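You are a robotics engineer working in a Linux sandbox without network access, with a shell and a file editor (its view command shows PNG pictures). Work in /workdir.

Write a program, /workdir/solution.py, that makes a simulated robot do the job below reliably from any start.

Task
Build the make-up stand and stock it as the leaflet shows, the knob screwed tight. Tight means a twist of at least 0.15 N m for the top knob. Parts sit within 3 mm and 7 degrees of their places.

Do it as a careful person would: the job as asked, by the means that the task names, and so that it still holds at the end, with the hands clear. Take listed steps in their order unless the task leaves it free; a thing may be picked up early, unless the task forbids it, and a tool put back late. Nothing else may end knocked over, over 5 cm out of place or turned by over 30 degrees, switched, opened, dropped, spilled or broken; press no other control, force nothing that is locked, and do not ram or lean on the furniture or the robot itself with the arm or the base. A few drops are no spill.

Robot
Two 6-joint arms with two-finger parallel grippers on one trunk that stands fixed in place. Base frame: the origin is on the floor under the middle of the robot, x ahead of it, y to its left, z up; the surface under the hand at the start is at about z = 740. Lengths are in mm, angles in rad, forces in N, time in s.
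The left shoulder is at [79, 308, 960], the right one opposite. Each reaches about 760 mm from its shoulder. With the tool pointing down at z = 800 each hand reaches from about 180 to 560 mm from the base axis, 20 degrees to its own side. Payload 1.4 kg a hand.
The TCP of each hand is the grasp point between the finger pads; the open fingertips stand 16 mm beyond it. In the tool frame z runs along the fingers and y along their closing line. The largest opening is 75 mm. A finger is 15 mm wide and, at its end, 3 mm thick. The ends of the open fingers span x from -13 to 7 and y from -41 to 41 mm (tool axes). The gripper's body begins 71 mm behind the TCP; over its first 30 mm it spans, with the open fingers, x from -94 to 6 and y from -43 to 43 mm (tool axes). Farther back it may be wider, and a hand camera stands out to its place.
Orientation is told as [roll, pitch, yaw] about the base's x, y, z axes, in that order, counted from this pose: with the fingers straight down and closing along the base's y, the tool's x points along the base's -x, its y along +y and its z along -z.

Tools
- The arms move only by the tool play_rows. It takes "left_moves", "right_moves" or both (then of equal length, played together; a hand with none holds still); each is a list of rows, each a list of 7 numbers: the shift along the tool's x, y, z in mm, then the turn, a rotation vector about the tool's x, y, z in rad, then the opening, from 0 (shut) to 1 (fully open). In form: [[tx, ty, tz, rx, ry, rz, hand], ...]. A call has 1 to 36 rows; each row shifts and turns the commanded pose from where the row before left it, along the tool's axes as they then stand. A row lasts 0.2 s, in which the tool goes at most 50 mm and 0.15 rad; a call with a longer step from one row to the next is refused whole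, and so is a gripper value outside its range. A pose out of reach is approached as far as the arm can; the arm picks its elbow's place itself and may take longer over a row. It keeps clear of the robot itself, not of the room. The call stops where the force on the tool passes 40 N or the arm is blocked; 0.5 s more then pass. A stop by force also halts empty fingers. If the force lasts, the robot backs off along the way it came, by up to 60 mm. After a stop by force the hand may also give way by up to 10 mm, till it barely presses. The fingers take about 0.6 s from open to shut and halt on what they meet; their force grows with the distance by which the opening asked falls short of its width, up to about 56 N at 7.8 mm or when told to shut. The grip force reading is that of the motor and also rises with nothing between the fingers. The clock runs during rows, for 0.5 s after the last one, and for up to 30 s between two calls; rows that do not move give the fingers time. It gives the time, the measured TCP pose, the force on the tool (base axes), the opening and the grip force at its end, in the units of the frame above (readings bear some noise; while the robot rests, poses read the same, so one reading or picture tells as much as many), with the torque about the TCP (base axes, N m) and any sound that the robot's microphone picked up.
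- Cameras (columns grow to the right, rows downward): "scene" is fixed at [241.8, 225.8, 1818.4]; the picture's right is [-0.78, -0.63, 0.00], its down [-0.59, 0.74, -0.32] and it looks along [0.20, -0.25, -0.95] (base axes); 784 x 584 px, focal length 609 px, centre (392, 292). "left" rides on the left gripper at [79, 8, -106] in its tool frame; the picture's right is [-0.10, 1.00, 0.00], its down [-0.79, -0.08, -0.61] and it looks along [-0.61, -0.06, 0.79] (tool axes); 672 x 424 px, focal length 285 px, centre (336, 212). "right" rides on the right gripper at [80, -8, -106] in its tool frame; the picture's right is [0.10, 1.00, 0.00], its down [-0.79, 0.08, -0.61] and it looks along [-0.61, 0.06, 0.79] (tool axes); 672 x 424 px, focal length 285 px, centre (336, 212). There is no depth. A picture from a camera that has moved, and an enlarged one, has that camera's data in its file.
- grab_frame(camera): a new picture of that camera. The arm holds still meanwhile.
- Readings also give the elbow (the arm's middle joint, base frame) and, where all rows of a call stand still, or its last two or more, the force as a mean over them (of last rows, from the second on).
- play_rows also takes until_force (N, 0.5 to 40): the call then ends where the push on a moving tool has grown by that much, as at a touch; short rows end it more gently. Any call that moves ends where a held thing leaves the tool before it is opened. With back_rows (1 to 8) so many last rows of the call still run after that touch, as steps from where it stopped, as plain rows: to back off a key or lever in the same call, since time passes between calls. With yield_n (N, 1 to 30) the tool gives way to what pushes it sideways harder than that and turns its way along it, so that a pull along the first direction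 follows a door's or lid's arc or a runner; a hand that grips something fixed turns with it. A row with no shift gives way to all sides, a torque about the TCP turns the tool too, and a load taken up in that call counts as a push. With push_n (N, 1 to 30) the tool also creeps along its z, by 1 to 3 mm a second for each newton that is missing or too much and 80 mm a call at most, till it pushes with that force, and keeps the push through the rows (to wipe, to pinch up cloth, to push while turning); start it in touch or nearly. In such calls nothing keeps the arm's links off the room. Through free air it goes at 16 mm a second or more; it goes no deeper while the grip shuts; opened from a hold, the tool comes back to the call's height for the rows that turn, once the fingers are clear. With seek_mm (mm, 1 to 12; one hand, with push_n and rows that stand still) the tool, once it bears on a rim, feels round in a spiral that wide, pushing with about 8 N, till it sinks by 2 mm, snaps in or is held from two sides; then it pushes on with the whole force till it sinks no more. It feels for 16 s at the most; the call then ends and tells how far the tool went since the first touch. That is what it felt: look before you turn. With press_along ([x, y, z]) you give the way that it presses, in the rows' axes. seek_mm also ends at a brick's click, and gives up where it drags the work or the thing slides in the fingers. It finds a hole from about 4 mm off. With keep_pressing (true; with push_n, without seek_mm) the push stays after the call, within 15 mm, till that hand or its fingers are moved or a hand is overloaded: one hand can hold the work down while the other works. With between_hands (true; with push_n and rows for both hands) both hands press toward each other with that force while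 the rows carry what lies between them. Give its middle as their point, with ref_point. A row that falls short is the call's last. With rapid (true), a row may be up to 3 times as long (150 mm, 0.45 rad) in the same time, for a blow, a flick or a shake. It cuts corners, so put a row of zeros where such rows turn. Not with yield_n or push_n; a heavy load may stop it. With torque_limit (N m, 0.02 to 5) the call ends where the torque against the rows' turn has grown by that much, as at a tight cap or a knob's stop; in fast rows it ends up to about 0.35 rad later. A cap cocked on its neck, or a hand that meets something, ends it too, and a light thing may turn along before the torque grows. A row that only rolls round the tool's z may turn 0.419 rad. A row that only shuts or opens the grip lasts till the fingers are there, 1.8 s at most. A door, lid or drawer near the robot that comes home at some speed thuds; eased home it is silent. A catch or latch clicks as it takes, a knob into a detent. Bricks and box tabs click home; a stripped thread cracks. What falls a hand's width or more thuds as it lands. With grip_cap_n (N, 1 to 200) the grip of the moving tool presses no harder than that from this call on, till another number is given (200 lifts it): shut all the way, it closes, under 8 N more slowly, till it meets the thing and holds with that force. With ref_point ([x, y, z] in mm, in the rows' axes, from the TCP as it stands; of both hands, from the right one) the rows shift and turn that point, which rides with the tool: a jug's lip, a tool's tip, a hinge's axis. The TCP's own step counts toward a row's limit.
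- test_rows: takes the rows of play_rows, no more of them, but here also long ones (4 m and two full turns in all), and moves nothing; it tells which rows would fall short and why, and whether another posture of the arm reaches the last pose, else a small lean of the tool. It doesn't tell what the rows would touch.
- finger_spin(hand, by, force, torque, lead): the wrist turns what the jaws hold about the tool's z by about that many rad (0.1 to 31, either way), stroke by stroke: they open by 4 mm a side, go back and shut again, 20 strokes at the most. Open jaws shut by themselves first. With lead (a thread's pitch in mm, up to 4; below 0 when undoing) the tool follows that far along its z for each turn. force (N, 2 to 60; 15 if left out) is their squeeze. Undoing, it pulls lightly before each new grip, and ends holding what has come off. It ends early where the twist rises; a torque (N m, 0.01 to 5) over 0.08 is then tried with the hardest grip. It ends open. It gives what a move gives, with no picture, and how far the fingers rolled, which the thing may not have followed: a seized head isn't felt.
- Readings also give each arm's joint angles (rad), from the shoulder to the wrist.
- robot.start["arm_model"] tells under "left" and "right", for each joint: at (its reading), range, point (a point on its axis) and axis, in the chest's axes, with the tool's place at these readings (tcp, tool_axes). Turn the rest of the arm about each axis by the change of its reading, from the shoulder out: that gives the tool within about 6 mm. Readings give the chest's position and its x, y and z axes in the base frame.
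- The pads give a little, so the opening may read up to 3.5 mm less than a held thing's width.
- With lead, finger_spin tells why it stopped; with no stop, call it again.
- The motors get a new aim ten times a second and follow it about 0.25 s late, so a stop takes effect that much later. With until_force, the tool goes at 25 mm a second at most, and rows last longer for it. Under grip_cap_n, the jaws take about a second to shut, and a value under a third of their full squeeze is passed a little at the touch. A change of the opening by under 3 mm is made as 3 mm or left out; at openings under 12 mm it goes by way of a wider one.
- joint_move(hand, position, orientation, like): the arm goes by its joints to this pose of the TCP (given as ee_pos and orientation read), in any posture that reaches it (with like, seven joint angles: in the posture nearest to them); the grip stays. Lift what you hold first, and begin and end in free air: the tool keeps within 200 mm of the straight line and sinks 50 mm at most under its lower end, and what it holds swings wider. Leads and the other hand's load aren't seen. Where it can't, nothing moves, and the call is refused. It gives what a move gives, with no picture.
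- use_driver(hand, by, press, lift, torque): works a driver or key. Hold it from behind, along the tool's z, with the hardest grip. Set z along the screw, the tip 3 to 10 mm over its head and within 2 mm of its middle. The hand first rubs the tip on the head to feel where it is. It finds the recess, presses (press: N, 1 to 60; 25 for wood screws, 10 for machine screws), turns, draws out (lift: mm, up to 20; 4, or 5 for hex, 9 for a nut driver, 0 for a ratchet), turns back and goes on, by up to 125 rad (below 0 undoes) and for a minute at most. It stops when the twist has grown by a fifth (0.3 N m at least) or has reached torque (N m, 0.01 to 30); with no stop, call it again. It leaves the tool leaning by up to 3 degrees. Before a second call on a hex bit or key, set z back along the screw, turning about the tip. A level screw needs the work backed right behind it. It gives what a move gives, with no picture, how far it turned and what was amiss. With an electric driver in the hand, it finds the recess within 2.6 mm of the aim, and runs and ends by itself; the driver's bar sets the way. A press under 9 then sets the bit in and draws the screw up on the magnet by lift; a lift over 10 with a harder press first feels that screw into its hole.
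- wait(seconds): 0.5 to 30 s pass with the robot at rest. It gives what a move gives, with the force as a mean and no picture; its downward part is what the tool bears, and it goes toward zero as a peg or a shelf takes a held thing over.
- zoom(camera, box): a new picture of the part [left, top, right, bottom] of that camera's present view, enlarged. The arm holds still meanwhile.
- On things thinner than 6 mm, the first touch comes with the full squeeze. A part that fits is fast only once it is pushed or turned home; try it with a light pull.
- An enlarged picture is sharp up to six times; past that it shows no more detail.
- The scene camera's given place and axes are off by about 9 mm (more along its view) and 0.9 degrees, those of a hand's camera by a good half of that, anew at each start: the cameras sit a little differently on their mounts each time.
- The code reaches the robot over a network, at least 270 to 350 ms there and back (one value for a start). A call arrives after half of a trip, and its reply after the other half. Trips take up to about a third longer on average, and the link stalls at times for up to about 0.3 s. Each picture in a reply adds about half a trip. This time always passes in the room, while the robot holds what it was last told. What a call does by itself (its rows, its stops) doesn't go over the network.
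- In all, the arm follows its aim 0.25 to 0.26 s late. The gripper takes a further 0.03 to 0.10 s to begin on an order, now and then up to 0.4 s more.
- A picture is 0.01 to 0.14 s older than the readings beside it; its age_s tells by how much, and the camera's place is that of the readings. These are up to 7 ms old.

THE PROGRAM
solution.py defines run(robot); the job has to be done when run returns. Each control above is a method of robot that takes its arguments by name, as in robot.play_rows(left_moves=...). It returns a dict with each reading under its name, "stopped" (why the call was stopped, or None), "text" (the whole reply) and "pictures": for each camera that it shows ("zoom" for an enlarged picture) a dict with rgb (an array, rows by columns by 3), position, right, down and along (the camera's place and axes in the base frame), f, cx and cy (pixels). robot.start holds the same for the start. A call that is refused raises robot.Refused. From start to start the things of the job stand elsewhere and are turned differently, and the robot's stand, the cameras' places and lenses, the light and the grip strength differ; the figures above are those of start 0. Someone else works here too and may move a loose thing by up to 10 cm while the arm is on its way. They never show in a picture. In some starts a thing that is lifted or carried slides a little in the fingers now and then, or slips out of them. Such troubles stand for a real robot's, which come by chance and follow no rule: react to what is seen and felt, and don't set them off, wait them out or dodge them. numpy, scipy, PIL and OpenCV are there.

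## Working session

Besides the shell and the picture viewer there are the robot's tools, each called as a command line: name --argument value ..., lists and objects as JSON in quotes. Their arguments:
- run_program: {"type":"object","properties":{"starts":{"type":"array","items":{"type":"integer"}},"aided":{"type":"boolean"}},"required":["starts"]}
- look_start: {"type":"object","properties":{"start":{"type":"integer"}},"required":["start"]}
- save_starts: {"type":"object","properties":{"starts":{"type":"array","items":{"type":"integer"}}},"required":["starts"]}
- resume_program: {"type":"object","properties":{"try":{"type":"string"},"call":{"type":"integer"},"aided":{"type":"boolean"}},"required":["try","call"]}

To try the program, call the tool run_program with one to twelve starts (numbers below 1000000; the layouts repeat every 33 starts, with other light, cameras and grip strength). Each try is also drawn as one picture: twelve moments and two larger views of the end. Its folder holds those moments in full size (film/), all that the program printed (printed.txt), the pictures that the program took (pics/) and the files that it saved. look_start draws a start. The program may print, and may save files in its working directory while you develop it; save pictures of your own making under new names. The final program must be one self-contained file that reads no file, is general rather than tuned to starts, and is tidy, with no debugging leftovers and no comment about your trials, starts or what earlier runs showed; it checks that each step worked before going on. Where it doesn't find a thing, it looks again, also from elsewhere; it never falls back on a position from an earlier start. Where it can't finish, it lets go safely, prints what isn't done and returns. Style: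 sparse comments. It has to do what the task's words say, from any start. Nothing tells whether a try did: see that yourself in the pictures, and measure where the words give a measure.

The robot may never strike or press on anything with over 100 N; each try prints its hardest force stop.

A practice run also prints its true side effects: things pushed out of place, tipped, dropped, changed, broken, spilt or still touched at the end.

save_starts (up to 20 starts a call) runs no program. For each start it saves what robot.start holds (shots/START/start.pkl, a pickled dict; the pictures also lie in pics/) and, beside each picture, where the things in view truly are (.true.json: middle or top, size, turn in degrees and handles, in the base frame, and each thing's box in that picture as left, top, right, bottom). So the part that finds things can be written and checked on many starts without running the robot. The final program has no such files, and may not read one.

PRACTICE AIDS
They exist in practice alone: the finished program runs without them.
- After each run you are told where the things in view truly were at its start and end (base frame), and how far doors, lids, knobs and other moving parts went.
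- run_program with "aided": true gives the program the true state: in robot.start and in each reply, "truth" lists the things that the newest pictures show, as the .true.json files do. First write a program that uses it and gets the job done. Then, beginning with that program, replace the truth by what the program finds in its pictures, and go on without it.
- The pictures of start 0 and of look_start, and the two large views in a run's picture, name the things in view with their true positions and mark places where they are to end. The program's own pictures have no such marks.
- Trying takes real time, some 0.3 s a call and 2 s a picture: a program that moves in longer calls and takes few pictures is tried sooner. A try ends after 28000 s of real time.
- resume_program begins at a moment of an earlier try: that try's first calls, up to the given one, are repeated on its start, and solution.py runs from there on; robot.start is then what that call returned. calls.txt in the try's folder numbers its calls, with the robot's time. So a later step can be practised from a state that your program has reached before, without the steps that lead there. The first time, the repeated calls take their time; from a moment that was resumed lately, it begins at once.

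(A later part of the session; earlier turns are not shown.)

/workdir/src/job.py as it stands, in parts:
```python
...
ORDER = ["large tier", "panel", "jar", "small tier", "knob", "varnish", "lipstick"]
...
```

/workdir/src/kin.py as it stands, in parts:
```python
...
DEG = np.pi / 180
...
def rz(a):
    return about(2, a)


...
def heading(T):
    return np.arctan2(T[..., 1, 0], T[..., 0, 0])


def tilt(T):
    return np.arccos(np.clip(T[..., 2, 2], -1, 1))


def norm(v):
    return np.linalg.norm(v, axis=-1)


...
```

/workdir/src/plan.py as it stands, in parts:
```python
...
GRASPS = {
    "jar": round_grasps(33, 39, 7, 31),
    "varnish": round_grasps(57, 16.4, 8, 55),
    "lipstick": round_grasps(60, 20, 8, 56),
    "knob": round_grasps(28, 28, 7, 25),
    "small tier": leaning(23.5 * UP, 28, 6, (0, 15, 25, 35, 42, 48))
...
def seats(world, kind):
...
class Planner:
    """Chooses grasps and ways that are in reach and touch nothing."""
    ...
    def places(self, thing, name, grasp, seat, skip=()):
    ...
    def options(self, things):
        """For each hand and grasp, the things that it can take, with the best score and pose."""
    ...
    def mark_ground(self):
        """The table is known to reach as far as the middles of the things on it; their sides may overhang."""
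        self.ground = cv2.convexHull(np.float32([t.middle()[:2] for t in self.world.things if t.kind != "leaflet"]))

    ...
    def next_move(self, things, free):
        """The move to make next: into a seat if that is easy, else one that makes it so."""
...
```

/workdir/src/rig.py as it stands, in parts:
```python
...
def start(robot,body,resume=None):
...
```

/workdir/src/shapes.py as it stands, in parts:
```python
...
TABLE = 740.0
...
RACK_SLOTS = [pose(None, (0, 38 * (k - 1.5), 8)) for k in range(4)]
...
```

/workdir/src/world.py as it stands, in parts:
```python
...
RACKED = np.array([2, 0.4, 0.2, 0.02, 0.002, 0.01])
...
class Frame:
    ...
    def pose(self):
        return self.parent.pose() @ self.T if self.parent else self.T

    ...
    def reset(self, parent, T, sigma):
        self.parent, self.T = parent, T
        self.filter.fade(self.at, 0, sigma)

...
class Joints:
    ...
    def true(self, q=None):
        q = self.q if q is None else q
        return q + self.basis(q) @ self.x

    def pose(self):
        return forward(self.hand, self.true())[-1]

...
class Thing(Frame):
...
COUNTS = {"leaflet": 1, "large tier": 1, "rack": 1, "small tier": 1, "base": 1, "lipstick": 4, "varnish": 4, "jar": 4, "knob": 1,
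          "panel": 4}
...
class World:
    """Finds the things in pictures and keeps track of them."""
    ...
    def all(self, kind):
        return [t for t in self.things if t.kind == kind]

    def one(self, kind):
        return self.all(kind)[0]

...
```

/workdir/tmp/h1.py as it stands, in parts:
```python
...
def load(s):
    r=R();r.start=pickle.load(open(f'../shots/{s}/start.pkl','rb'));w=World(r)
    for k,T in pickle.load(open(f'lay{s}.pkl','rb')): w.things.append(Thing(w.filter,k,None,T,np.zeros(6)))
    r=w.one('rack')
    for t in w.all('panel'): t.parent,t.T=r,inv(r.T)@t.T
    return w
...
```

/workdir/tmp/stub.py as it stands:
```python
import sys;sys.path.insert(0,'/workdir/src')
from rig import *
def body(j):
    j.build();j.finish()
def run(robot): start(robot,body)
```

```bash
cd /workdir && mkdir -p keep && cat > tmp/lay.py <<'E'
from i2 import *
import glob
# one surveyed world per layout
for d in sorted(glob.glob('/workdir/runs/0[0-3]*_start*')):
    s=int(d.split('start')[1]);fs=sorted(glob.glob(d+'/snap/*.pkl'))
    for f in fs[8:40]:
        try: w=pickle.load(open(f,'rb'))[0]
        except Exception as e: break
        if len(w.things)==22 and not any(t.lost for t in w.things) and all(t.parent is None or t.kind=='panel' for t in w.things):
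            L=[(t.kind,t.pose()) for t in w.things]
            pickle.dump(L,open(f'/workdir/keep/lay{s%33}.pkl','wb'));print(s%33,d[-11:],f[-7:],end=' | ');break
E
cd tmp && OMP_NUM_THREADS=1 python lay.py; ls ../keep; sed -n 270,533p ../src/world.py
```

```text
1 /010_start1 009.pkl | 14 010_start14 009.pkl | 19 010_start19 009.pkl | 0 /011_start0 009.pkl | 6 /011_start6 009.pkl | 6 /014_start6 009.pkl | 8 /014_start8 009.pkl | 6 /015_start6 009.pkl | 8 /015_start8 009.pkl | 4 /022_start4 009.pkl | 6 /022_start6 009.pkl | 1 /023_start1 009.pkl | 12 023_start12 009.pkl | 14 024_start14 009.pkl | 19 024_start19 009.pkl | 7 /033_start7 041.pkl | 3 034_start36 023.pkl | lay0.pkl
lay1.pkl
lay12.pkl
lay14.pkl
lay19.pkl
lay3.pkl
lay4.pkl
lay6.pkl
lay7.pkl
lay8.pkl
            return None
        screens = self.screens(view.eye.pose(), T, thing.size(), parts)
        way, dot = middle @ T[:3, :3] / norm(middle), middle[2] / view.f
        floor = np.zeros((6, 6))
        floor[:3, :3] = np.eye(3) * (0.15 + 0.3 * dot) ** 2 + np.outer(way, way) * (0.003 * norm(middle)) ** 2
        floor[3:, 3:] = np.eye(3) * ((0.15 + 0.2 * dot) / thing.size()) ** 2
        if thing.kind == "base":
            floor[5, 5] = min(0.03 + 0.25 * dot ** 2, 0.6) ** 2  # the post's turn shows only faintly
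        A = adjoint(pose(None, UP * shape.bounds[1] / 2))
        S = self.filter.spread(J) + A @ floor @ A.T
        if not shape.rough and np.trace(S[:3, :3]) - way @ S[:3, :3] @ way > 250:
            return None
        if thing.kind == "panel" and abs(eye[1]) < 22 and abs(eye[0]) > 60 and abs(eye[2] - 38) > 45 and norm(middle) < 230:
            corner, screens = np.sign(eye[::2] - (0, 38)), [(other, U, 1.5) for other, U, _ in screens]
            shape, (found, S) = edge_on(*corner), self.register_edge_on(view, thing, corner, T, S, screens)
        else:
            found = register(view, shape, T, S, screens)
        self.trace(view, thing, shape, T, S, found, screens)
        E, real = shape.outline(eye)
        share = found.count / max((~shape.hides(E[real, :3], eye, -shape.soft)).sum(), 1)
        x = offset(T, found.T)
        if found.count < 15 or share < 0.25 and found.count < 60 and (found.count < 25 or found.quality < 0.8 or norm(x[:3]) > 3.5):
            return None
        thing.sure = found.quality * (shape is thing.shape)
        if found.quality < least or surprise(x, S) > 30 or colour(view, shape, found.T, screens) < 0.3:
            thing.sure = min(thing.sure, 0.6)
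            return False if share > 0.6 or found.count > 120 else None
        self.filter.learn(J, np.linalg.solve(S, x), np.linalg.solve(np.eye(6) + found.info @ S, found.info))
        return True

    def register_edge_on(self, view, thing, corner, T, S, screens):
        """A panel's top shows between the fingers. It easily slips in its plane, so a wider fit is tried as well."""
        shape, top = edge_on(*corner), pose(None, (38 + 25 * corner[1]) * UP)
        if thing.parent is view.eye.parent:
            view = view.bared(apply(T @ top, CUBE * (44, 1.6, 0) + 13 * corner[1] * UP))
        wide = S + adjoint(top) * IN_PLANE ** 2 @ adjoint(top).T
        ends = fit(view, edge_on(*corner, True), T, T, wide, screens, (11 * view.f / norm(T @ top[:, 3]), 12, 6))
        found, other = register(view, shape, T, S, screens), fit(view, shape, ends.T, T, wide, screens)
        if (other.quality - 0.5) * other.count < (found.quality - 0.5) * found.count + 6:
            return found, S
        thing.loosen(IN_PLANE, top)
        return other, wide

    def trace(self, *args):
        pass

    def look(self, view, things=None):
        """Measures things in a picture, the large ones first; gives those that were seen."""
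        results = {}
        for t in sorted(things or self.things, key=lambda t: (COUNTS.get(t.kind) != 1, -t.shape.bounds[0])):
            if not t.root().lost and t.kind != "leaflet":
                results[t] = self.follow_tier(view, t) if t.parent and "tier" in t.kind else self.measure(view, t)
        verdicts = [results[t] for t in self.tiers_on() if results.get(t) is not None]
        if verdicts:
            results[self.one("base")] = any(verdicts)
        for t in [t for t, there in results.items() if there is False]:
            if t.parent and "tier" not in t.kind:
                results[t] = self.measure(view, t) or t.seat is None and self.refind(view, t)
            elif not t.parent and any(results.values()):
                results[t] = self.relocate(view, t)
        for t, there in results.items():
            t.missed = 0 if there else t.missed + (there is False)
        return [t for t, there in results.items() if there]

    def tiers_on(self):
        return [t for kind in ("large tier", "small tier") for t in self.all(kind) if t.seat]

    def follow_tier(self, view, tier):
        """A tier has so many edges that a wrong pose fits it fairly, so a clearly better one is sought first."""
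        there = self.measure(view, tier, 0.62)
        if there is False:
            there = self.refind(view, tier, max(tier.sure + 0.15, 0.6))
        return there or self.measure(view, tier)

    def refind(self, view, thing, least=0.5):
        """Looks more widely for a thing that is held or belongs to another."""
        known = self.filter.P
        for scale in (1, 3):
            self.filter.P = known.copy()
            if not isinstance(thing.parent, Thing):
                thing.loosen(scale * np.array([3, 1, 3, 0.03, 0.12, 0.03]), inv(thing.T))
            elif thing.seat:
                thing.root().loosen((12 * scale, 12 * scale, 0, 0, 0, 0.3))
            else:
                thing.loosen(scale * np.array([2, 2, 3, 0.07, 0.07, 0.03]))
            if self.measure(view, thing, least):
                return True
        self.filter.P = known
        return False

    def relocate(self, view, thing):
        patches = [(view, thing.pose()[:2, 3] - 130, thing.pose()[:2, 3] + 130)]
        if thing.kind == "base" and self.tiers_on():
            return self.find_stand(patches)
        found = [] if thing.astray() else self.candidates(patches, thing.kind, thing)
        return bool(found) and self.settle(view, thing, found[0][2])

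    def find_stand(self, patches):
        """Once it carries a tier, the stand is known by that."""
        base, tier = self.one("base"), self.tiers_on()[-1]
        known = self.filter.P, base.T
        found = [(score, view, T) for view, low, high in patches
                 for score, T in scan(view, tier.shape.rough, view.eye.pose(), low, high, TABLE + tier.T[2, 3])[:3]]
        for _, view, T in sorted(found, key=lambda f: -f[0])[:4]:
            self.filter.P = known[0].copy()
            base.reset(None, pose(rz(heading(known[1])), (*T[:2, 3], TABLE)), (5, 5, 0.3, 0.002, 0.002, 0.25))
            if self.measure(view, tier, 0.6):
                for t in self.things:
                    t.missed *= not t.rides(base)
                base.lost = False
                return True
        self.filter.P, base.T = known
        return False

    def turn_post(self, angle):
        """Takes the post to be turned by this much more than was thought."""
        base = self.one("base")
        base.T = base.T @ pose(rz(angle))
        for tier in self.tiers_on():
            tier.T = pose(rz(-angle)) @ tier.T

    def settle(self, view, thing, T, doubt=0.1):
        """Starts afresh with a thing that is seen at T (camera axes), its distance unsure by the share doubt."""
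        thing.reset(view.eye, T, np.array([40, 40, 40, 1, 1, 5 if thing.kind == "base" else 1]) * doubt)
        way = T[:3, 3] @ T[:3, :3] * doubt
        self.filter.P[thing.at, thing.at][:3, :3] += np.outer(way, way)
        thing.attach(None)
        thing.lost = False
        if apply(thing.T, thing.shape.points)[:, 2].min() < TABLE + 5 or doubt > 0.05:
            self.ground(thing)
        return self.measure(view, thing)

    def ground(self, thing):
        """A thing rests on the table; if it nearly stands or lies square on it, it quite does."""
        for _ in range(3):
            R = thing.T[:3, :3]
            k = np.abs(R[2]).argmax()
            up = R @ (R[2] * (np.eye(3)[k] if thing.shape.period or k == 2 else (1, 1, 0)))
            square = norm(up) > np.cos(8 * DEG) or thing.kind not in STAINS
            R = expm(np.cross(up / norm(up), UP) * square) @ R
            height = 0 if square and R[2, 2] > 0.9 else -(thing.shape.points @ R[2]).min()
            sigma = (1e4, 1e4, 0.2, 0.002, 0.002, 1e2) if square else (1e4, 1e4, 2, 1e2, 1e2, 1e2)
            thing.constrain(None, pose(R, (*thing.T[:2, 3], TABLE + height)), sigma)

    def candidates(self, patches, kind, skip=None):
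        """Where pictures, each of a rectangle of the table, show a thing of this kind that is not yet known; best first."""
        shape, parts = self.figure(skip, patches[0][0]) if skip else (rack((0, 1, 2, 3)) if kind == "rack" else SHAPES[kind], [])
        found = []
        taken = [t.footprint() for t in self.things
                 if t is not skip and not t.lost and t.parent is None and t.kind not in ("leaflet", "rack")]
        for view, low, high in patches:
            camera, tried = view.eye.pose(), []
            for score, T in scan(view, shape.rough or shape, camera, low, high, TABLE, TURNS.get(kind, (0.0,))):
                if score < 0.2 or len(tried) > 3 + 2 * COUNTS[kind]:
                    break
                if all(norm(T[:2, 3] - p) > r for p, r in tried + taken):
                    tried.append((T[:2, 3], 14))
                    T = inv(camera) @ T
                    screens = self.screens(camera, T, shape.bounds[0], parts)
                    sigma = np.array([3, 3, 3, 0.015, 0.015, 0.33 if shape.period == QUARTER else 0.06])
                    f = register(view, shape, T, np.diag(sigma ** 2), screens)
                    quality, tint = f.quality * f.count / (f.count + 12), colour(view, shape, f.T, screens)
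                    self.trace(view, kind, quality, tint, score, f.T)
                    if (quality > 0.44 and tint > 0.55) if COUNTS[kind] > 1 else (quality > 0.6 and tint > 0.45):
                        found.append((quality + score, view, f.T))
        best = []
        for score, view, T in sorted(found, key=lambda f: -f[0]):
            eye, place = view.eye.pose()[:3, 3], apply(view.eye.pose(), T[:3, 3])
            place = (eye + (place - eye) * (TABLE - eye[2]) / (place[2] - eye[2]))[:2]
            if all(norm(place - p) > r + 0.6 * min(shape.bounds[0], 40) for p, r in taken):
                best.append((score, view, T))
                taken.append((place, shape.bounds[0]))
        return best

    def clues(self, view, thing, near):
        """Places on the table, nearest first, toward which a picture shows a lost thing's colour."""
        camera, tint, places = view.eye.pose(), STAINS[thing.kind][0], []
        if not tint:
            return [near]
        alike = (thing.kind, "leaflet") + ("rack", "base") * (tint == "gold")
        known = [apply(inv(camera) @ t.pose(), t.shape.points) for t in self.things if t.kind in alike and not t.lost]
        for middle, area in view.stains(tint, known):
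            ray = camera[:3, :3] @ view.ray(middle)
            far = (camera[2, 3] - near[2]) / max(-ray[2], 0.01)
            place = camera[:3, 3] + far * ray
            if 200 < place[0] < 850 and abs(place[1]) < 650 and 100 < area * (far / view.f) ** 2 < 8 * thing.size() ** 2:
                places.append(place)
        return sorted(places, key=lambda p: norm(p - near))

    def guesses(self, view, thing, place):
        """Poses in which a thing seen toward a place may lie, on the table or on something else."""
        camera, shape, R = view.eye.pose(), thing.shape, attitudes(thing.kind)
        (tint, height), eye = STAINS[thing.kind], camera[:3, 3]
        ray, under = (place - eye) / (eye[2] - place[2]), (shape.points @ R[:, 2].T).min(0) - height * R[:, 2, 2]
        tops = [(t, apply(t.pose(), t.shape.skin)[:, 2].max()) for t in self.things if not t.lost and 45 < t.size() < 100]
        levels = {round((z - TABLE) / 24) * 24 for t, z in tops
                  if z < eye[2] - 80 and norm((eye + ray * (eye[2] - z) - t.middle())[:2]) < t.size() + thing.size() / 2}
        reach, square, found = (0.45 * thing.size() if tint else 70) * view.f / (eye[2] - TABLE), np.abs(R[:, 2]).max(1) > 0.99, []
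        for level in levels | {0}:
            poses = inv(camera) @ pose(R, eye + np.outer(eye[2] - TABLE - level + under, ray)) @ pose(None, -height * UP)
            for some in (poses[square], poses[~square]):
                found += search(view, shape.rough or shape, some, reach, (), max(2.0, reach / 11), 70)[:6]
        return [camera @ T for _, T in sorted(found, key=lambda f: -f[0])[:14]]

    def agreement(self, thing, T, sights):
        """Fits a guess to several pictures in turn, each with its camera; gives a score and the pose."""
        shape, total = thing.shape, 0.0
        A = adjoint(pose(None, UP * shape.bounds[1] / 2))
        S = A * np.square([5, 5, 5, 0.1, 0.1, 0.33 if shape.period == QUARTER else 0.1]) @ A.T
        for view, camera in sights:
            U, S = inv(camera) @ T, S + A * np.square([0.8, 0.8, 0.8, 0.008, 0.008, 0.008]) @ A.T
            screens = self.screens(camera, U, thing.size(), [thing])
            f = register(view, shape, U, S, screens)
            total += f.quality * f.count / (f.count + 12) + 0.3 * (colour(view, shape, f.T, screens) - 1)
            total -= 0.005 * surprise(offset(U, f.T), S)
            T, S = camera @ f.T, np.linalg.inv(np.linalg.inv(S) + f.info)
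        pts = apply(T, shape.points)
        low = pts[:, 2].min() - TABLE
        beside = min(t.shape.distance(apply(inv(t.pose()), pts)).min() for t in self.things if not t.lost)
        unsupported = max(abs(min(low, beside)) - 3, 0) / 80 + 0.08 * (beside > 6 and np.abs(T[2, :3]).max() < 0.97)
        return total / len(sights) - unsupported, T

    def lose(self, thing):
        thing.attach(None)
        thing.seat, thing.lost, thing.missed = None, True, 0

    def missing(self):
        return [kind for kind, count in COUNTS.items() if sum(not t.lost for t in self.all(kind)) < count]

    def discover(self, patches, kinds=COUNTS):
        """Searches pictures for whatever is missing and stands on the table."""
        for kind in (k for k in self.missing() if k in kinds and k != "panel"):
            if kind == "base" and self.tiers_on():
                self.find_stand(patches)
                continue
            for _, view, T in self.candidates(patches, kind):
                if kind not in self.missing():
                    break
                lost = [t for t in self.all(kind) if t.lost]
                thing = lost[0] if lost else Thing(self.filter, kind, None, T, np.zeros(6))
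                if not lost:
                    self.things.append(thing)
                    if kind == "rack":
                        self.things += [Thing(self.filter, "panel", thing, slot, RACKED) for slot in RACK_SLOTS]
                self.settle(view, thing, T)

    def watch_table(self):
        """Checks with the fixed camera that the loose things are still where they were."""
        loose = [t for t in self.things if t.parent is None and not t.lost and t.kind != "leaflet"]
        self.look(self.picture("scene", np.vstack([t.middle() + CUBE * (t.size() + 30) for t in loose])), loose + self.tiers_on())

    def scan_table(self):
        """Goes over the table with the fixed camera, strip by strip."""
        if "leaflet" in self.missing():
            self.discover([(self.picture("scene"), (540, -350), (850, 350))], ["leaflet"])
        patches = []
        for y in (-450, -150, 150, 450):
            view = self.picture("scene", (530, y, TABLE + 40) + CUBE * (290, 200, 40))
            self.look(view)
            patches.append((view, (210, y - 170), (830, y + 170)))
        for thing in self.things:
            if thing.missed > 1 and thing.parent is None:
                self.lose(thing)
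        self.discover(patches)
```

```bash
cd /workdir && find runs -maxdepth 2 \( -name snap -o -name ov -o -name ck \) -path 'runs/0[0-3]*' ! -path 'runs/034_start5/*' ! -path 'runs/033_start5/*' -prune -exec rm -rf {} + ; du -sh runs; python - <<'E'
import pickle,numpy as np,json
from collections import Counter
for s in range(20):
    L=pickle.load(open(f'tmp/lay{s}.pkl','rb'));c=Counter(k for k,_ in L)
    d={k:T for k,T in L}
    f=lambda k:(np.round(d[k][:2,3]).astype(int).tolist()+[round(np.degrees(np.arctan2(d[k][1,0],d[k][0,0])))] if k in d else None)
    print(s,len(L),'base',f('base'),'knob',f('knob'),'leaf',f('leaflet'),'rack',f('rack'),'LT',f('large tier'),'ST',f('small tier'))
E
grep -h "MOVE" runs/034_start5/log.txt | cut -c1-120 | head -40; sed -n 60,216p src/shapes.py
```

```text
906M	runs
0 22 base [481, 4, 0] knob [455, -403, 0] leaf [699, 12, -2] rack [545, 378, 82] LT [535, 202, 12] ST [510, -180, 0]
1 22 base [487, 47, 10] knob [380, -154, 0] leaf [735, 127, 5] rack [507, 451, 82] LT [550, 282, 2] ST [586, -163, -3]
2 22 base [504, -108, 10] knob [732, -300, 0] leaf [734, 28, -6] rack [509, 256, 98] LT [553, 79, 4] ST [532, -284, -5]
3 22 base [538, 10, 1] knob [612, -274, 0] leaf [781, -9, -9] rack [561, 359, 80] LT [493, 197, -1] ST [552, -159, 5]
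4 22 base [543, -68, -10] knob [775, -368, 0] leaf [775, -26, 5] rack [551, 321, 92] LT [531, 120, 8] ST [595, -271, 12]
5 22 base [529, 117, 9] knob [693, 160, 0] leaf [779, 183, -10] rack [534, 488, 88] LT [556, 340, 2] ST [631, -54, 10]
6 22 base [450, 98, 8] knob [619, -6, 0] leaf [683, 151, -4] rack [427, 472, 112] LT [478, 309, 4] ST [492, -87, 12]
7 21 base [495, 43, 6] knob [417, -261, 0] leaf [734, 136, 4] rack [519, 392, 104] LT [542, 230, 3] ST [522, -133, 14]
8 22 base [440, 60, -14] knob [665, -237, 0] leaf [689, 105, 10] rack [465, 467, 120] LT [480, 239, 3] ST [416, -117, 1]
9 22 base [486, 3, -3] knob [375, -385, 0] leaf [731, -76, 11] rack [474, 414, 112] LT [536, 212, 25] ST [566, -214, 37]
10 22 base [493, 94, -12] knob [705, -155, 0] leaf [698, 152, 7] rack [568, 461, 94] LT [540, 309, 7] ST [534, -123, 0]
11 22 base [450, -53, -3] knob [325, -531, 0] leaf [702, -72, -10] rack [509, 317, 104] LT [507, 142, 5] ST [426, -235, 4]
12 21 base None knob [383, -193, 0] leaf [756, 113, -5] rack [504, 382, 102] LT [588, 223, 3] ST [513, -189, -22]
13 22 base [392, 44, -1] knob [427, -383, 0] leaf [638, 9, -8] rack [409, 405, 89] LT [431, 250, -8] ST [387, -158, 12]
14 22 base [481, 50, 6] knob [636, -342, 1] leaf [700, 25, 2] rack [422, 402, 81] LT [555, 235, -10] ST [514, -116, -1]
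15 22 base [475, 98, 12] knob [443, -197, 0] leaf [716, 187, 1] rack [536, 447, 91] LT [600, 274, -1] ST [660, -165, -5]
16 20 base [443, 104, 7] knob [542, -249, 0] leaf [642, 112, 1] rack [472, 491, 103] LT None ST [466, -69, -16]
17 22 base [426, -34, -9] knob [649, -281, 0] leaf [643, 47, 5] rack [439, 326, 90] LT [493, 139, 2] ST [430, -245, -3]
18 22 base [532, 90, -10] knob [663, -262, 0] leaf [778, 16, 15] rack [514, 495, 99] LT [603, 310, 1] ST [614, -74, -9]
19 22 base [482, 51, 5] knob [460, -382, 0] leaf [733, -39, 12] rack [491, 398, 88] LT [565, 248, -6] ST [565, -154, 27]
## c21 t56 MOVE large tier [568.2 326.1] left lean 33 score 35 to [542.9  99.3 754. ]
## c156 t288 MOVE large tier [559.3 291.5] left lean 15 score 35 to [546.3  99.  754. ]
## c263 t481 MOVE large tier [562.1 289.3] left lean 25 score 35 to [549.2  99.  754. ]
## c390 t694 MOVE large tier [560.5 288.6] left lean 25 score 35 to [549.7  99.1 754. ]
## c527 t930 MOVE large tier [562.  319.1] left lean 15 score 34 to [550.1  98.7 754. ]
## c620 t1089 MOVE panel [534.1 475.3] left lean 22 score 31 to [542.7 145.4 757.8]
## c654 t1148 MOVE panel [496.4 476.6] left lean 22 score 32 to [501.6  91.5 758. ]
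## c684 t1192 MOVE base [549.3  96.2] left lean 42 score 30 to [549.3  96.2 740.1]
## c702 t1229 MOVE panel [572.5 473.9] left lean 34 score 29 to [502.   95.4 757.8]
## c731 t1278 MOVE panel [606.5 473.3] left lean 33 score 36 to [530.3 475.7 748. ]
## c754 t1312 MOVE base [549.4 104.9] left lean 42 score 30 to [549.4 104.9 740. ]
## c770 t1346 MOVE panel [531.9 476. ] left lean 22 score 32 to [501.9  98.5 757.9]
## c798 t1393 MOVE jar [720.  240.3] left lean 49 score 29 to [519.3  62.1 758. ]
## c819 t1428 MOVE jar [418.3 404.8] left lean 42 score 33 to [501.2 139.3 757.9]
## c839 t1460 MOVE base [549.  110.6] left lean 42 score 30 to [549.  110.6 740. ]
## c854 t1492 MOVE jar [415.2 306.4] left lean 42 score 32 to [506.3 159.  757.8]
## c875 t1525 MOVE base [534.7 111.6] left lean 32 score 27 to [534.7 111.6 740. ]
## c890 t1556 MOVE jar [672.  506.6] left lean 49 score 31 to [519.1 160.5 757.9]
## c915 t1598 MOVE small tier [655.2 -75.6] right lean 48 score 30 to [535.5 108.  834. ]
## c956 t1668 MOVE knob [713.7 135.7] left lean 54 score 26 to [530.4 103.9 860. ]
## c1032 t1830 MOVE knob [443.9 -42.2] left lean 25 score 35 to [530.5 102.8 860. ]
## c1177 t2189 MOVE varnish [ 453.9 -175.2] left lean 42 score 35 to [583.4 123.3 838. ]
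## c1200 t2226 MOVE varnish [444.4  23. ] left lean 34 score 36 to [547.1  56.5 838.3]
## c1219 t2254 MOVE varnish [399.9  91.9] left lean 25 score 37 to [516.7 157.9 838.2]
## c1240 t2284 MOVE varnish [400.9 173.6] left lean 25 score 37 to [481.1  92.4 838.4]
## c1259 t2310 MOVE lipstick [ 508.5 -368.6] right lean 49 score 32 to [578.4  82.1 838. ]
## c1287 t2355 MOVE lipstick [ 606.2 -351.8] right lean 42 score 34 to [484.4 129.7 838.3]
## c1317 t2403 MOVE lipstick [ 415.1 -279.2] right lean 34 score 35 to [504.8  57.2 838.4]
## c1341 t2440 MOVE lipstick [435.8 -97.5] left lean 34 score 36 to [555.8 149.6 838.1]

def jar():
    s = Shape("red", soft=1)
    s.drum(19.3, 0, 24.3, foot=2)
    s.circle(19.6, 24.3, UP)
    s.ink("light")
    s.drum(19.55, 24.3, 38, head=2, n=5)
    s.circle(18.9, 37.6, n=20)
    s.patch("white", 15, 38)
    s.patch("pink", 19.3, 6, 20)
    return s


def varnish():
    s = Shape("red", soft=1)
    s.drum(13.3, 0, 34, foot=2, head=3)
    s.circle(8.3, 35.4, UP)
    s.ink("light", 0)
    s.drum(8.2, 34, 68, head=1, n=7)
    s.patch("white", 5, 68)
    s.patch("red", 13.3, 18, 31)
    s.patch("red", 11.5, 34.5)
    return s


def lipstick():
    s = Shape("light", -1, soft=1)
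    s.drum(10.05, 0, 72, foot=1, head=1.5, n=18)
    s.ink("gold")
    s.circle(10.2, 23.1, -UP)
    s.circle(10.2, 28.9, UP)
    s.patch("navy", 10, 36, 66)
    s.patch("navy", 7, 72)
    return s


def knob():
    s = Shape("gold", soft=1)
    s.drum(10.7, 0, 17, foot=0.5, n=6)
    s.drum(14.2, 17, 30, head=2.5, n=6)
    s.patch("gold", 14.2, 19, 27)
    s.patch("gold", 10, 30)
    return s


def panel():
    s = Shape("green", period=np.pi, soft=0.6)
    s.block(38 * UP, (34.55, 2.4, 38), 1)
    return s


@lru_cache
def edge_on(x, z, ends_only=False):
    """A panel seen from the corner at the signs x and z. Only its short edges tell its length; the nearest one shines."""
    s = panel()
    s.corners = s.corners[(np.abs(s.corners[:, 4]) < 0.5) & (not ends_only)]
    s.ink("mint")
    for a, b in ((x, -z), (-x, z)):
        s.line((34.55 * a, -2, 38 + 38 * b), (34.55 * a, 2, 38 + 38 * b), (a, 0, 0), 10, b * UP, 1)
    s.ink("light", -1)
    s.line((34.55 * x, -2, 38 + 37.45 * z), (34.55 * x, 2, 38 + 37.45 * z), z * UP, 11)
    return s


RACK_SLOTS = [pose(None, (0, 38 * (k - 1.5), 8)) for k in range(4)]


@lru_cache
def rack(full=(), ends=()):
    """With panels in the full slots. The given ends of the rails show against the table."""
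    s = Shape("gold", period=np.pi, soft=0.6)
    s.block(4 * UP, (29.8, 70, 4), 0.5)
    for y in (slot[1, 3] + side * 6.1 for slot in RACK_SLOTS for side in (-1, 1)):
        s.box((0, y, 11), (30, 2.7, 11))
        s.ink("light")
        for out in (-1, 1):
            s.line((-30, y + 2.7 * out, 22), (30, y + 2.7 * out, 22), (0, out, 0), 6)
        s.ink("gold")
        for x in ends:
            s.line((30 * x, y - 2.7, 22), (30 * x, y + 2.7, 22), (x, 0, 0), 2, UP, 0.5)
            for out in (-1, 1):
                s.line((30 * x, y + 2.7 * out, 14), (30 * x, y + 2.7 * out, 22), (x, 0, 0), 2, (0, out, 0), 0.5)
    s.ink("green")
    for k in full:
        s.block(RACK_SLOTS[k][:3, 3] + 38 * UP, (34.55, 2.4, 38), 1, foot=False)
    return s


def leaflet():
    s = Shape("light", 1, 2 * np.pi)
    R = ry(0.455)
    s.box(R @ (10, 0, 152), (10, 208, 156), R)
    s.line((0, -270, 0), (0, 270, 0), -R[:, 2], 40)
    s.ink("light", 0)
    for side in (-1, 1):
        s.line(R @ (0, side * 204, -30), R @ (0, side * 204, 330), (0, side, 0), 25)
    return s


SHAPES = {"large tier": large_tier(), "small tier": small_tier(), "base": base(), "jar": jar(), "varnish": varnish(),
          "lipstick": lipstick(), "knob": knob(), "panel": panel(), "rack": rack(), "leaflet": leaflet()}

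# One finger, along the tool's z: thickness, and x of the back edge. The front edge stays near x = 7.
FINGER_Z = np.array([-66, -50, -40, -30, -22, -15, -8, 0, 7, 13, 16.0])
FINGER_THICK = np.array([26, 20.56, 16.54, 12.47, 9.21, 6.36, 5.08, 3.75, 2.55, 1.6, 1.5])
FINGER_BACK = np.array([-94, -64, -51, -42.4, -36, -30.4, -24.8, -18.45, -12.3, -7, -4.0])


def finger_outline(gap):
    s = Shape("light", -1)
    for side in (-1, 1):
        front = np.c_[7.2 - 0.012 * FINGER_Z, side * (gap / 2 + FINGER_THICK), FINGER_Z][1:-1]
        back = np.c_[FINGER_BACK, side * (gap / 2 + np.maximum(-FINGER_Z, 0) / 26), FINGER_Z][3:-1]
        for pts, out in ((front, (0, side, 0)), (back, (-1, 0, 0))):
            for a, b in zip(pts, pts[1:]):
                s.line(a, b, out, 4)
        s.line((4.6, side * (gap / 2 + 0.3), 16), (4.6, side * (gap / 2 + 1.3), 16), UP, 6)
    return s


def finger_hulls(gap):
    """Convex pieces of the gripper as its own camera sees it."""
    hulls = [np.array([(x, y, z) for x in (8, -90) for y in (-45, 45) for z in (-58, -100)], float)]
    for side in (-1, 1):
        for part in (slice(0, 6), slice(5, 11)):
            z, t, back = FINGER_Z[part], FINGER_THICK[part], FINGER_BACK[part]
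            front = np.where(z > 14, 4.6, 7.5)
            hulls.append(np.vstack([np.c_[x, side * (gap / 2 + y), z] for x, y in ((front, 0 * t), (front, t), (back, 0 * t))]))
    return hulls


@lru_cache(64)
def gripper_balls(gap):
    """Rows of place and radius that fill the fingers, the gripper's body and its camera."""
    z = np.r_[16, 13, 10, 7, 4:-31:-4, -34:-67:-6]
    thick, back = np.interp(z, FINGER_Z, FINGER_THICK), np.interp(z, FINGER_Z, FINGER_BACK)
    rows = []
    for zk, t, b in zip(z, thick, back):
        for x in np.linspace(b, 7 if zk < 14 else 4.6, 3 if zk > 0 else 5):
            rows += [(x, side * (gap / 2 + y), zk, 0) for side in (-1, 1) for y in ((t,) if t < 3 else (0, t))]
    rows += [(x, side * (gap / 2 + y), -57, 4) for x in (-92, -80, -68) for y in (4, 18) for side in (-1, 1)]
    rows += [(x, y, zk, 14) for x in np.linspace(-82, -6, 5) for y in np.linspace(-40, 40, 5) for zk in (-76, -95)]
    rows += [(x, y, -118, 9) for x in range(10, 75, 12) for y in (-6, 6)]
    rows += [(*p, 5) for p in apply(pose(ry(-0.66), (87, 0, -115)), np.mgrid[-1:2, -1:2, -1:2].reshape(3, -1).T * (8, 16, 8))]
    return np.array(rows, float)


# For each link, rows of place and radius.
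LINK_BALLS = {1: [(0, 0, z, 52) for z in np.linspace(-20, UPPER, 7)],
              2: [(x, 0, min(x, 60), 44) for x in np.linspace(0, 245, 8)],
              3: [(20, 0, 20, 40), (74, 0, 55, 40), (74, 0, 0, 40)],
              5: [(30, 0, 0, 38), (60, 0, 0, 42)]}


def link_balls(frames):
    return (np.concatenate([apply(frames[k], np.array(b)[:, :3]) for k, b in LINK_BALLS.items()], -2),
            np.array([row[3] for b in LINK_BALLS.values() for row in b], float))
```

```bash
cd /workdir/tmp && cat > lay.py <<'E'
import sys;sys.path.insert(0,'/workdir/src')
from plan import *
import pickle,json
NM={'jar':'night cream jar','varnish':'nail varnish bottle','lipstick':'navy lipstick','panel':'divider panel'}
out={}
for s in range(20):
    L=pickle.load(open(f'lay{s}.pkl','rb'))
    tr=sum([json.load(open(f'../shots/{s}/pics/000_{c}.true.json'))['things'] for c in('scene','left','right')],[])
    A,B=[],[]
    for k,T in L:
        c=[np.array(x['centre'][:2]) for x in tr if x['name']==NM.get(k,k)]
        if c:
            b=min(c,key=lambda p:norm(p-T[:2,3]))
            if norm(b-T[:2,3])<40 and k!='panel': A.append(complex(*T[:2,3]));B.append(complex(*b))
    A,B=np.array(A),np.array(B);m=np.linalg.lstsq(np.c_[A,np.ones(len(A))],B,rcond=None)[0]
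    M=[]
    for k,T in L:
        if k=='panel': continue
        z=m[0]*complex(*T[:2,3])+m[1];M.append((k,z.real,z.imag,heading(T)+np.angle(m[0])))
    for x in tr:
        k={v:k for k,v in NM.items()}.get(x['name'],x['name'])
        if k in COUNTS and k!='panel' and all(np.hypot(m_[1]-x['centre'][0],m_[2]-x['centre'][1])>20 for m_ in M if m_[0]==k): M.append((k,*x['centre'][:2],0.))
    if s==12: M.append(('base',510,40,0.))
    out[s]=M;print(s,len(M),'%.1f'%np.abs(m[0]*A+m[1]-B).max(),end=' | ')
pickle.dump(out,open('../keep/layouts.pkl','wb'))
E
OMP_NUM_THREADS=1 python lay.py; rm ../keep/lay[0-9]*.pkl; cat > sim.py <<'E'
import sys;sys.path.insert(0,'/workdir/src')
from job import *
import pickle,time,copy as cp
np.set_printoptions(precision=0,suppress=True,linewidth=200)
LAY=pickle.load(open('/workdir/keep/layouts.pkl','rb'))
class R: start=pickle.load(open('/workdir/shots/0/start.pkl','rb'))
W0=World(R());W0.lenses=None;W0.robot=None
def make(M):
    w=cp.deepcopy(W0)
    for k,x,y,a in M:
        t=Thing(w.filter,k,None,pose(rz(a),(x,y,TABLE)),np.zeros(6));w.things.append(t)
        if k=='rack': w.things+=[Thing(w.filter,'panel',t,slot,RACKED) for slot in RACK_SLOTS]
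    p=Planner(w);p.mark_ground()
    return w,p
def fill(w,kinds):
    for kind in kinds:
        for th,seat in zip(w.all(kind),seats(w,kind)): th.reset(seat.parent,seat.T,np.zeros(6));th.seat=seat
E
cat > s1.py <<'E'
from sim import *
w,p=make(LAY[5]);print([(t.kind,t.T[:2,3]) for t in w.things if t.kind in('knob','base','leaflet')])
fill(w,ORDER[:4]);b=w.one('base');k=w.one('knob')
for xy in((528,82),(530,104),(545,99)):
  for kx in((710,136),(714,136),(718,133)):
    b.T=pose(rz(-139*DEG),(*xy,TABLE));k.T=pose(None,(*kx,TABLE));t=time.time()
    o=p.options([k]);seat=seats(w,'knob')[0]
    print(xy,kx,[(n[0],round(np.degrees(np.pi-tilt(GRASPS['knob'][i].T))),round(v[0][1]),'%.0f'%p.places(k,n,GRASPS['knob'][i],seat)[1].max()) for (n,i),v in o.items()],end=' ')
    m=p.next_move([k],[seat]);print(m and (round(m.score),m.seat.pose()[:3,3]),'%.1fs'%(time.time()-t))
E
OMP_NUM_THREADS=1 python s1.py
```

```text
0 18 1.0 | 1 18 1.0 | 2 18 1.9 | 3 19 1.1 | 4 19 2.9 | 5 18 8.3 | 6 19 2.6 | 7 17 2.0 | 8 18 0.8 | 9 18 2.3 | 10 19 7.9 | 11 18 1.9 | 12 18 4.1 | 13 18 14.3 | 14 18 1.0 | 15 18 1.4 | 16 18 0.5 | 17 18 40.5 | 18 18 1.2 | 19 18 0.7 | [('leaflet', array([789., 171.])), ('base', array([540., 103.])), ('knob', array([704., 147.]))]
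(528, 82) (710, 136) [('l', 49, 13, '14'), ('l', 50, 8, '14'), ('l', 54, 8, '14'), ('l', 57, 5, '14')] (27, array([528.,  82., 860.])) 0.5s
(528, 82) (714, 136) [('l', 49, 12, '14'), ('l', 50, 8, '14'), ('l', 54, 8, '14'), ('l', 57, 5, '14')] (27, array([528.,  82., 860.])) 0.5s
(528, 82) (718, 133) [('l', 49, 11, '14'), ('l', 50, 8, '14'), ('l', 54, 8, '14'), ('l', 57, 5, '14')] (25, array([528.,  82., 860.])) 0.5s
(530, 104) (710, 136) [('l', 49, 10, '14'), ('l', 50, 7, '15'), ('l', 54, 6, '14'), ('l', 57, 4, '14')] (25, array([530., 104., 860.])) 0.4s
(530, 104) (714, 136) [('l', 49, 5, '14'), ('l', 50, 7, '15'), ('l', 54, 6, '14'), ('l', 57, 4, '14')] (26, array([500., 260., 740.])) 9.7s
(530, 104) (718, 133) [('l', 50, 6, '15'), ('l', 54, 6, '14'), ('l', 57, 3, '14')] (25, array([500., 260., 740.])) 9.5s
(545, 99) (710, 136) [('l', 54, 6, '14'), ('l', 57, 4, '14')] (24, array([500., 260., 740.])) 8.3s
(545, 99) (714, 136) [('l', 49, 2, '14'), ('l', 54, 5, '14'), ('l', 57, 4, '14')] (23, array([500., 260., 740.])) 8.5s
(545, 99) (718, 133) [('l', 50, 2, '15'), ('l', 54, 0, '14'), ('l', 57, 3, '14')] (21, array([500., 260., 740.])) 8.7s
```

```bash
cd /workdir && cp solution.py tmp/built_v9.py && cp tmp/stub.py solution.py
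```

```text
(no output)
```

run_program --starts '[71,104,137,170]'

```text
start 71: the program ran to its end; ended at 1485 s after 759 calls; force stops 0; side effects: none; picture: runs/041_start71/film.png
truly, at the start (base frame, mm): large tier middle [565.0, 327.0, 750.0], turned -88.0 degrees; small tier middle [646.0, -74.0, 753.0], turned -79.0 degrees; divider panel middle [485.0, 477.0, 786.0], turned -92.0 degrees; night cream jar middle [660.0, 507.0, 759.0], turned 32.0 degrees; nail varnish bottle middle [452.0, -169.0, 774.0], turned 47.0 degrees; navy lipstick middle [420.0, -270.0, 776.0], turned 101.0 degrees; divider panel middle [523.0, 476.0, 786.0], turned -92.0 degrees; night cream jar middle [405.0, 306.0, 759.0], turned -26.0 degrees; nail varnish bottle middle [393.0, 178.0, 774.0], turned -153.0 degrees; navy lipstick middle [509.0, -361.0, 776.0], turned -99.0 degrees; divider panel middle [561.0, 474.0, 786.0], turned -92.0 degrees; night cream jar middle [709.0, 241.0, 759.0], turned -100.0 degrees; nail varnish bottle middle [441.0, 29.0, 774.0], turned 159.0 degrees; navy lipstick middle [610.0, -338.0, 776.0], turned 54.0 degrees; divider panel middle [599.0, 473.0, 786.0], turned -92.0 degrees; night cream jar middle [408.0, 404.0, 759.0], turned -158.0 degrees
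truly, at the end (base frame, mm): large tier middle [528.0, 106.0, 764.0], turned -52.0 degrees; small tier middle [528.0, 106.0, 847.0], turned -51.0 degrees; divider panel middle [567.0, 137.0, 796.0], turned -142.0 degrees; night cream jar middle [535.0, 161.0, 777.0], turned -108.0 degrees; nail varnish bottle middle [561.0, 64.0, 872.0], turned 79.0 degrees; navy lipstick middle [523.0, 53.0, 874.0], turned 149.0 degrees; divider panel middle [499.0, 144.0, 796.0], turned 128.0 degrees; nail varnish bottle middle [569.0, 139.0, 872.0], turned -151.0 degrees; navy lipstick middle [581.0, 101.0, 874.0], turned -45.0 degrees; divider panel middle [491.0, 76.0, 796.0], turned -142.0 degrees; night cream jar middle [473.0, 112.0, 777.0], turned -107.0 degrees; nail varnish bottle middle [487.0, 72.0, 872.0], turned 147.0 degrees; navy lipstick middle [476.0, 112.0, 874.0], turned 83.0 degrees; nail varnish bottle middle [495.0, 147.0, 872.0], turned -2.0 degrees; navy lipstick middle [534.0, 160.0, 874.0], turned -173.0 degrees; top knob middle [528.0, 106.0, 875.0], turned -159.0 degrees
The stand is built and stocked, and its knob is tight.
missing [] seated 19 real 2847 759 272

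start 104: the program ran to its end; ended at 1455 s after 726 calls; force stops 0; side effects: none; picture: runs/041_start104/film.png
truly, at the start (base frame, mm): large tier middle [565.0, 327.0, 750.0], turned -88.0 degrees; small tier middle [646.0, -75.0, 753.0], turned -79.0 degrees; divider panel middle [486.0, 477.0, 786.0], turned -92.0 degrees; night cream jar middle [660.0, 506.0, 759.0], turned 32.0 degrees; nail varnish bottle middle [452.0, -169.0, 774.0], turned 47.0 degrees; navy lipstick middle [420.0, -270.0, 776.0], turned 101.0 degrees; divider panel middle [524.0, 476.0, 786.0], turned -92.0 degrees; night cream jar middle [405.0, 306.0, 759.0], turned -26.0 degrees; nail varnish bottle middle [393.0, 178.0, 774.0], turned -153.0 degrees; navy lipstick middle [509.0, -361.0, 776.0], turned -99.0 degrees; divider panel middle [562.0, 474.0, 786.0], turned -92.0 degrees; night cream jar middle [709.0, 241.0, 759.0], turned -100.0 degrees; nail varnish bottle middle [441.0, 29.0, 774.0], turned 159.0 degrees; navy lipstick middle [610.0, -339.0, 776.0], turned 54.0 degrees; divider panel middle [600.0, 473.0, 786.0], turned -92.0 degrees; night cream jar middle [408.0, 404.0, 759.0], turned -158.0 degrees
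truly, at the end (base frame, mm): large tier middle [529.0, 111.0, 764.0], turned -57.0 degrees; small tier middle [528.0, 111.0, 847.0], turned -56.0 degrees; divider panel middle [569.0, 137.0, 796.0], turned -147.0 degrees; night cream jar middle [540.0, 165.0, 777.0], turned -114.0 degrees; nail varnish bottle middle [558.0, 68.0, 872.0], turned 75.0 degrees; navy lipstick middle [518.0, 60.0, 874.0], turned 144.0 degrees; divider panel middle [503.0, 151.0, 796.0], turned 123.0 degrees; nail varnish bottle middle [484.0, 81.0, 872.0], turned -179.0 degrees; navy lipstick middle [581.0, 101.0, 874.0], turned -49.0 degrees; divider panel middle [487.0, 84.0, 796.0], turned -147.0 degrees; night cream jar middle [475.0, 122.0, 777.0], turned -111.0 degrees; nail varnish bottle middle [572.0, 141.0, 872.0], turned 168.0 degrees; navy lipstick middle [476.0, 122.0, 874.0], turned 79.0 degrees; nail varnish bottle middle [498.0, 155.0, 872.0], turned 74.0 degrees; navy lipstick middle [539.0, 162.0, 874.0], turned 170.0 degrees; top knob middle [528.0, 112.0, 875.0], turned -175.0 degrees
The stand is built and stocked, and its knob is tight.
missing [] seated 19 real 2774 726 254

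start 137: the program ran to its end; ended at 1431 s after 739 calls; force stops 0; side effects: none; picture: runs/041_start137/film.png
truly, at the start (base frame, mm): large tier middle [565.0, 327.0, 750.0], turned -88.0 degrees; small tier middle [646.0, -75.0, 753.0], turned -79.0 degrees; divider panel middle [486.0, 477.0, 786.0], turned -92.0 degrees; night cream jar middle [660.0, 506.0, 759.0], turned 32.0 degrees; nail varnish bottle middle [452.0, -169.0, 774.0], turned 47.0 degrees; navy lipstick middle [420.0, -270.0, 776.0], turned 101.0 degrees; divider panel middle [524.0, 476.0, 786.0], turned -92.0 degrees; night cream jar middle [405.0, 306.0, 759.0], turned -26.0 degrees; nail varnish bottle middle [393.0, 178.0, 774.0], turned -153.0 degrees; navy lipstick middle [509.0, -361.0, 776.0], turned -99.0 degrees; divider panel middle [562.0, 474.0, 786.0], turned -92.0 degrees; night cream jar middle [709.0, 241.0, 759.0], turned -100.0 degrees; nail varnish bottle middle [441.0, 29.0, 774.0], turned 159.0 degrees; navy lipstick middle [610.0, -339.0, 776.0], turned 54.0 degrees; divider panel middle [600.0, 473.0, 786.0], turned -92.0 degrees; night cream jar middle [408.0, 404.0, 759.0], turned -158.0 degrees
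truly, at the end (base frame, mm): large tier middle [531.0, 103.0, 764.0], turned -64.0 degrees; small tier middle [530.0, 103.0, 847.0], turned -63.0 degrees; divider panel middle [574.0, 125.0, 796.0], turned -153.0 degrees; night cream jar middle [548.0, 157.0, 777.0], turned -123.0 degrees; nail varnish bottle middle [555.0, 56.0, 872.0], turned 68.0 degrees; navy lipstick middle [514.0, 53.0, 874.0], turned 137.0 degrees; divider panel middle [509.0, 146.0, 796.0], turned 116.0 degrees; nail varnish bottle middle [506.0, 151.0, 872.0], turned -144.0 degrees; navy lipstick middle [581.0, 86.0, 874.0], turned -44.0 degrees; divider panel middle [487.0, 82.0, 796.0], turned -153.0 degrees; night cream jar middle [478.0, 120.0, 777.0], turned -117.0 degrees; nail varnish bottle middle [578.0, 127.0, 872.0], turned 149.0 degrees; navy lipstick middle [480.0, 120.0, 874.0], turned 72.0 degrees; nail varnish bottle middle [483.0, 80.0, 872.0], turned 68.0 degrees; navy lipstick middle [547.0, 153.0, 874.0], turned 176.0 degrees; top knob middle [530.0, 104.0, 875.0], turned 138.0 degrees
The stand is built and stocked, and its knob is tight.
missing [] seated 19 real 2784 739 261

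start 170: the program ran to its end; ended at 1492 s after 757 calls; force stops 0; side effects: none; picture: runs/041_start170/film.png
truly, at the start (base frame, mm): large tier middle [565.0, 327.0, 750.0], turned -88.0 degrees; small tier middle [646.0, -74.0, 753.0], turned -79.0 degrees; divider panel middle [485.0, 477.0, 786.0], turned -92.0 degrees; night cream jar middle [660.0, 507.0, 759.0], turned 32.0 degrees; nail varnish bottle middle [452.0, -169.0, 774.0], turned 47.0 degrees; navy lipstick middle [420.0, -270.0, 776.0], turned 101.0 degrees; divider panel middle [523.0, 476.0, 786.0], turned -92.0 degrees; night cream jar middle [405.0, 306.0, 759.0], turned -26.0 degrees; nail varnish bottle middle [393.0, 178.0, 774.0], turned -153.0 degrees; navy lipstick middle [509.0, -361.0, 776.0], turned -99.0 degrees; divider panel middle [561.0, 474.0, 786.0], turned -92.0 degrees; night cream jar middle [709.0, 241.0, 759.0], turned -100.0 degrees; nail varnish bottle middle [441.0, 29.0, 774.0], turned 159.0 degrees; navy lipstick middle [610.0, -338.0, 776.0], turned 54.0 degrees; divider panel middle [599.0, 473.0, 786.0], turned -92.0 degrees; night cream jar middle [408.0, 404.0, 759.0], turned -158.0 degrees
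truly, at the end (base frame, mm): large tier middle [519.0, 112.0, 764.0], turned -51.0 degrees; small tier middle [520.0, 113.0, 847.0], turned -50.0 degrees; divider panel middle [489.0, 149.0, 796.0], turned 130.0 degrees; night cream jar middle [525.0, 167.0, 777.0], turned -110.0 degrees; nail varnish bottle middle [479.0, 79.0, 872.0], turned 64.0 degrees; navy lipstick middle [516.0, 60.0, 874.0], turned 139.0 degrees; divider panel middle [556.0, 143.0, 796.0], turned -141.0 degrees; nail varnish bottle middle [485.0, 153.0, 872.0], turned -156.0 degrees; navy lipstick middle [573.0, 108.0, 874.0], turned -42.0 degrees; divider panel middle [481.0, 81.0, 796.0], turned -140.0 degrees; nail varnish bottle middle [555.0, 72.0, 872.0], turned 132.0 degrees; navy lipstick middle [468.0, 117.0, 874.0], turned 86.0 degrees; night cream jar middle [465.0, 118.0, 777.0], turned 162.0 degrees; nail varnish bottle middle [560.0, 147.0, 872.0], turned 90.0 degrees; navy lipstick middle [524.0, 166.0, 874.0], turned -169.0 degrees; top knob middle [519.0, 113.0, 875.0], turned -160.0 degrees
The stand is built and stocked, and its knob is tight.
missing [] seated 19 real 2866 757 277
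```

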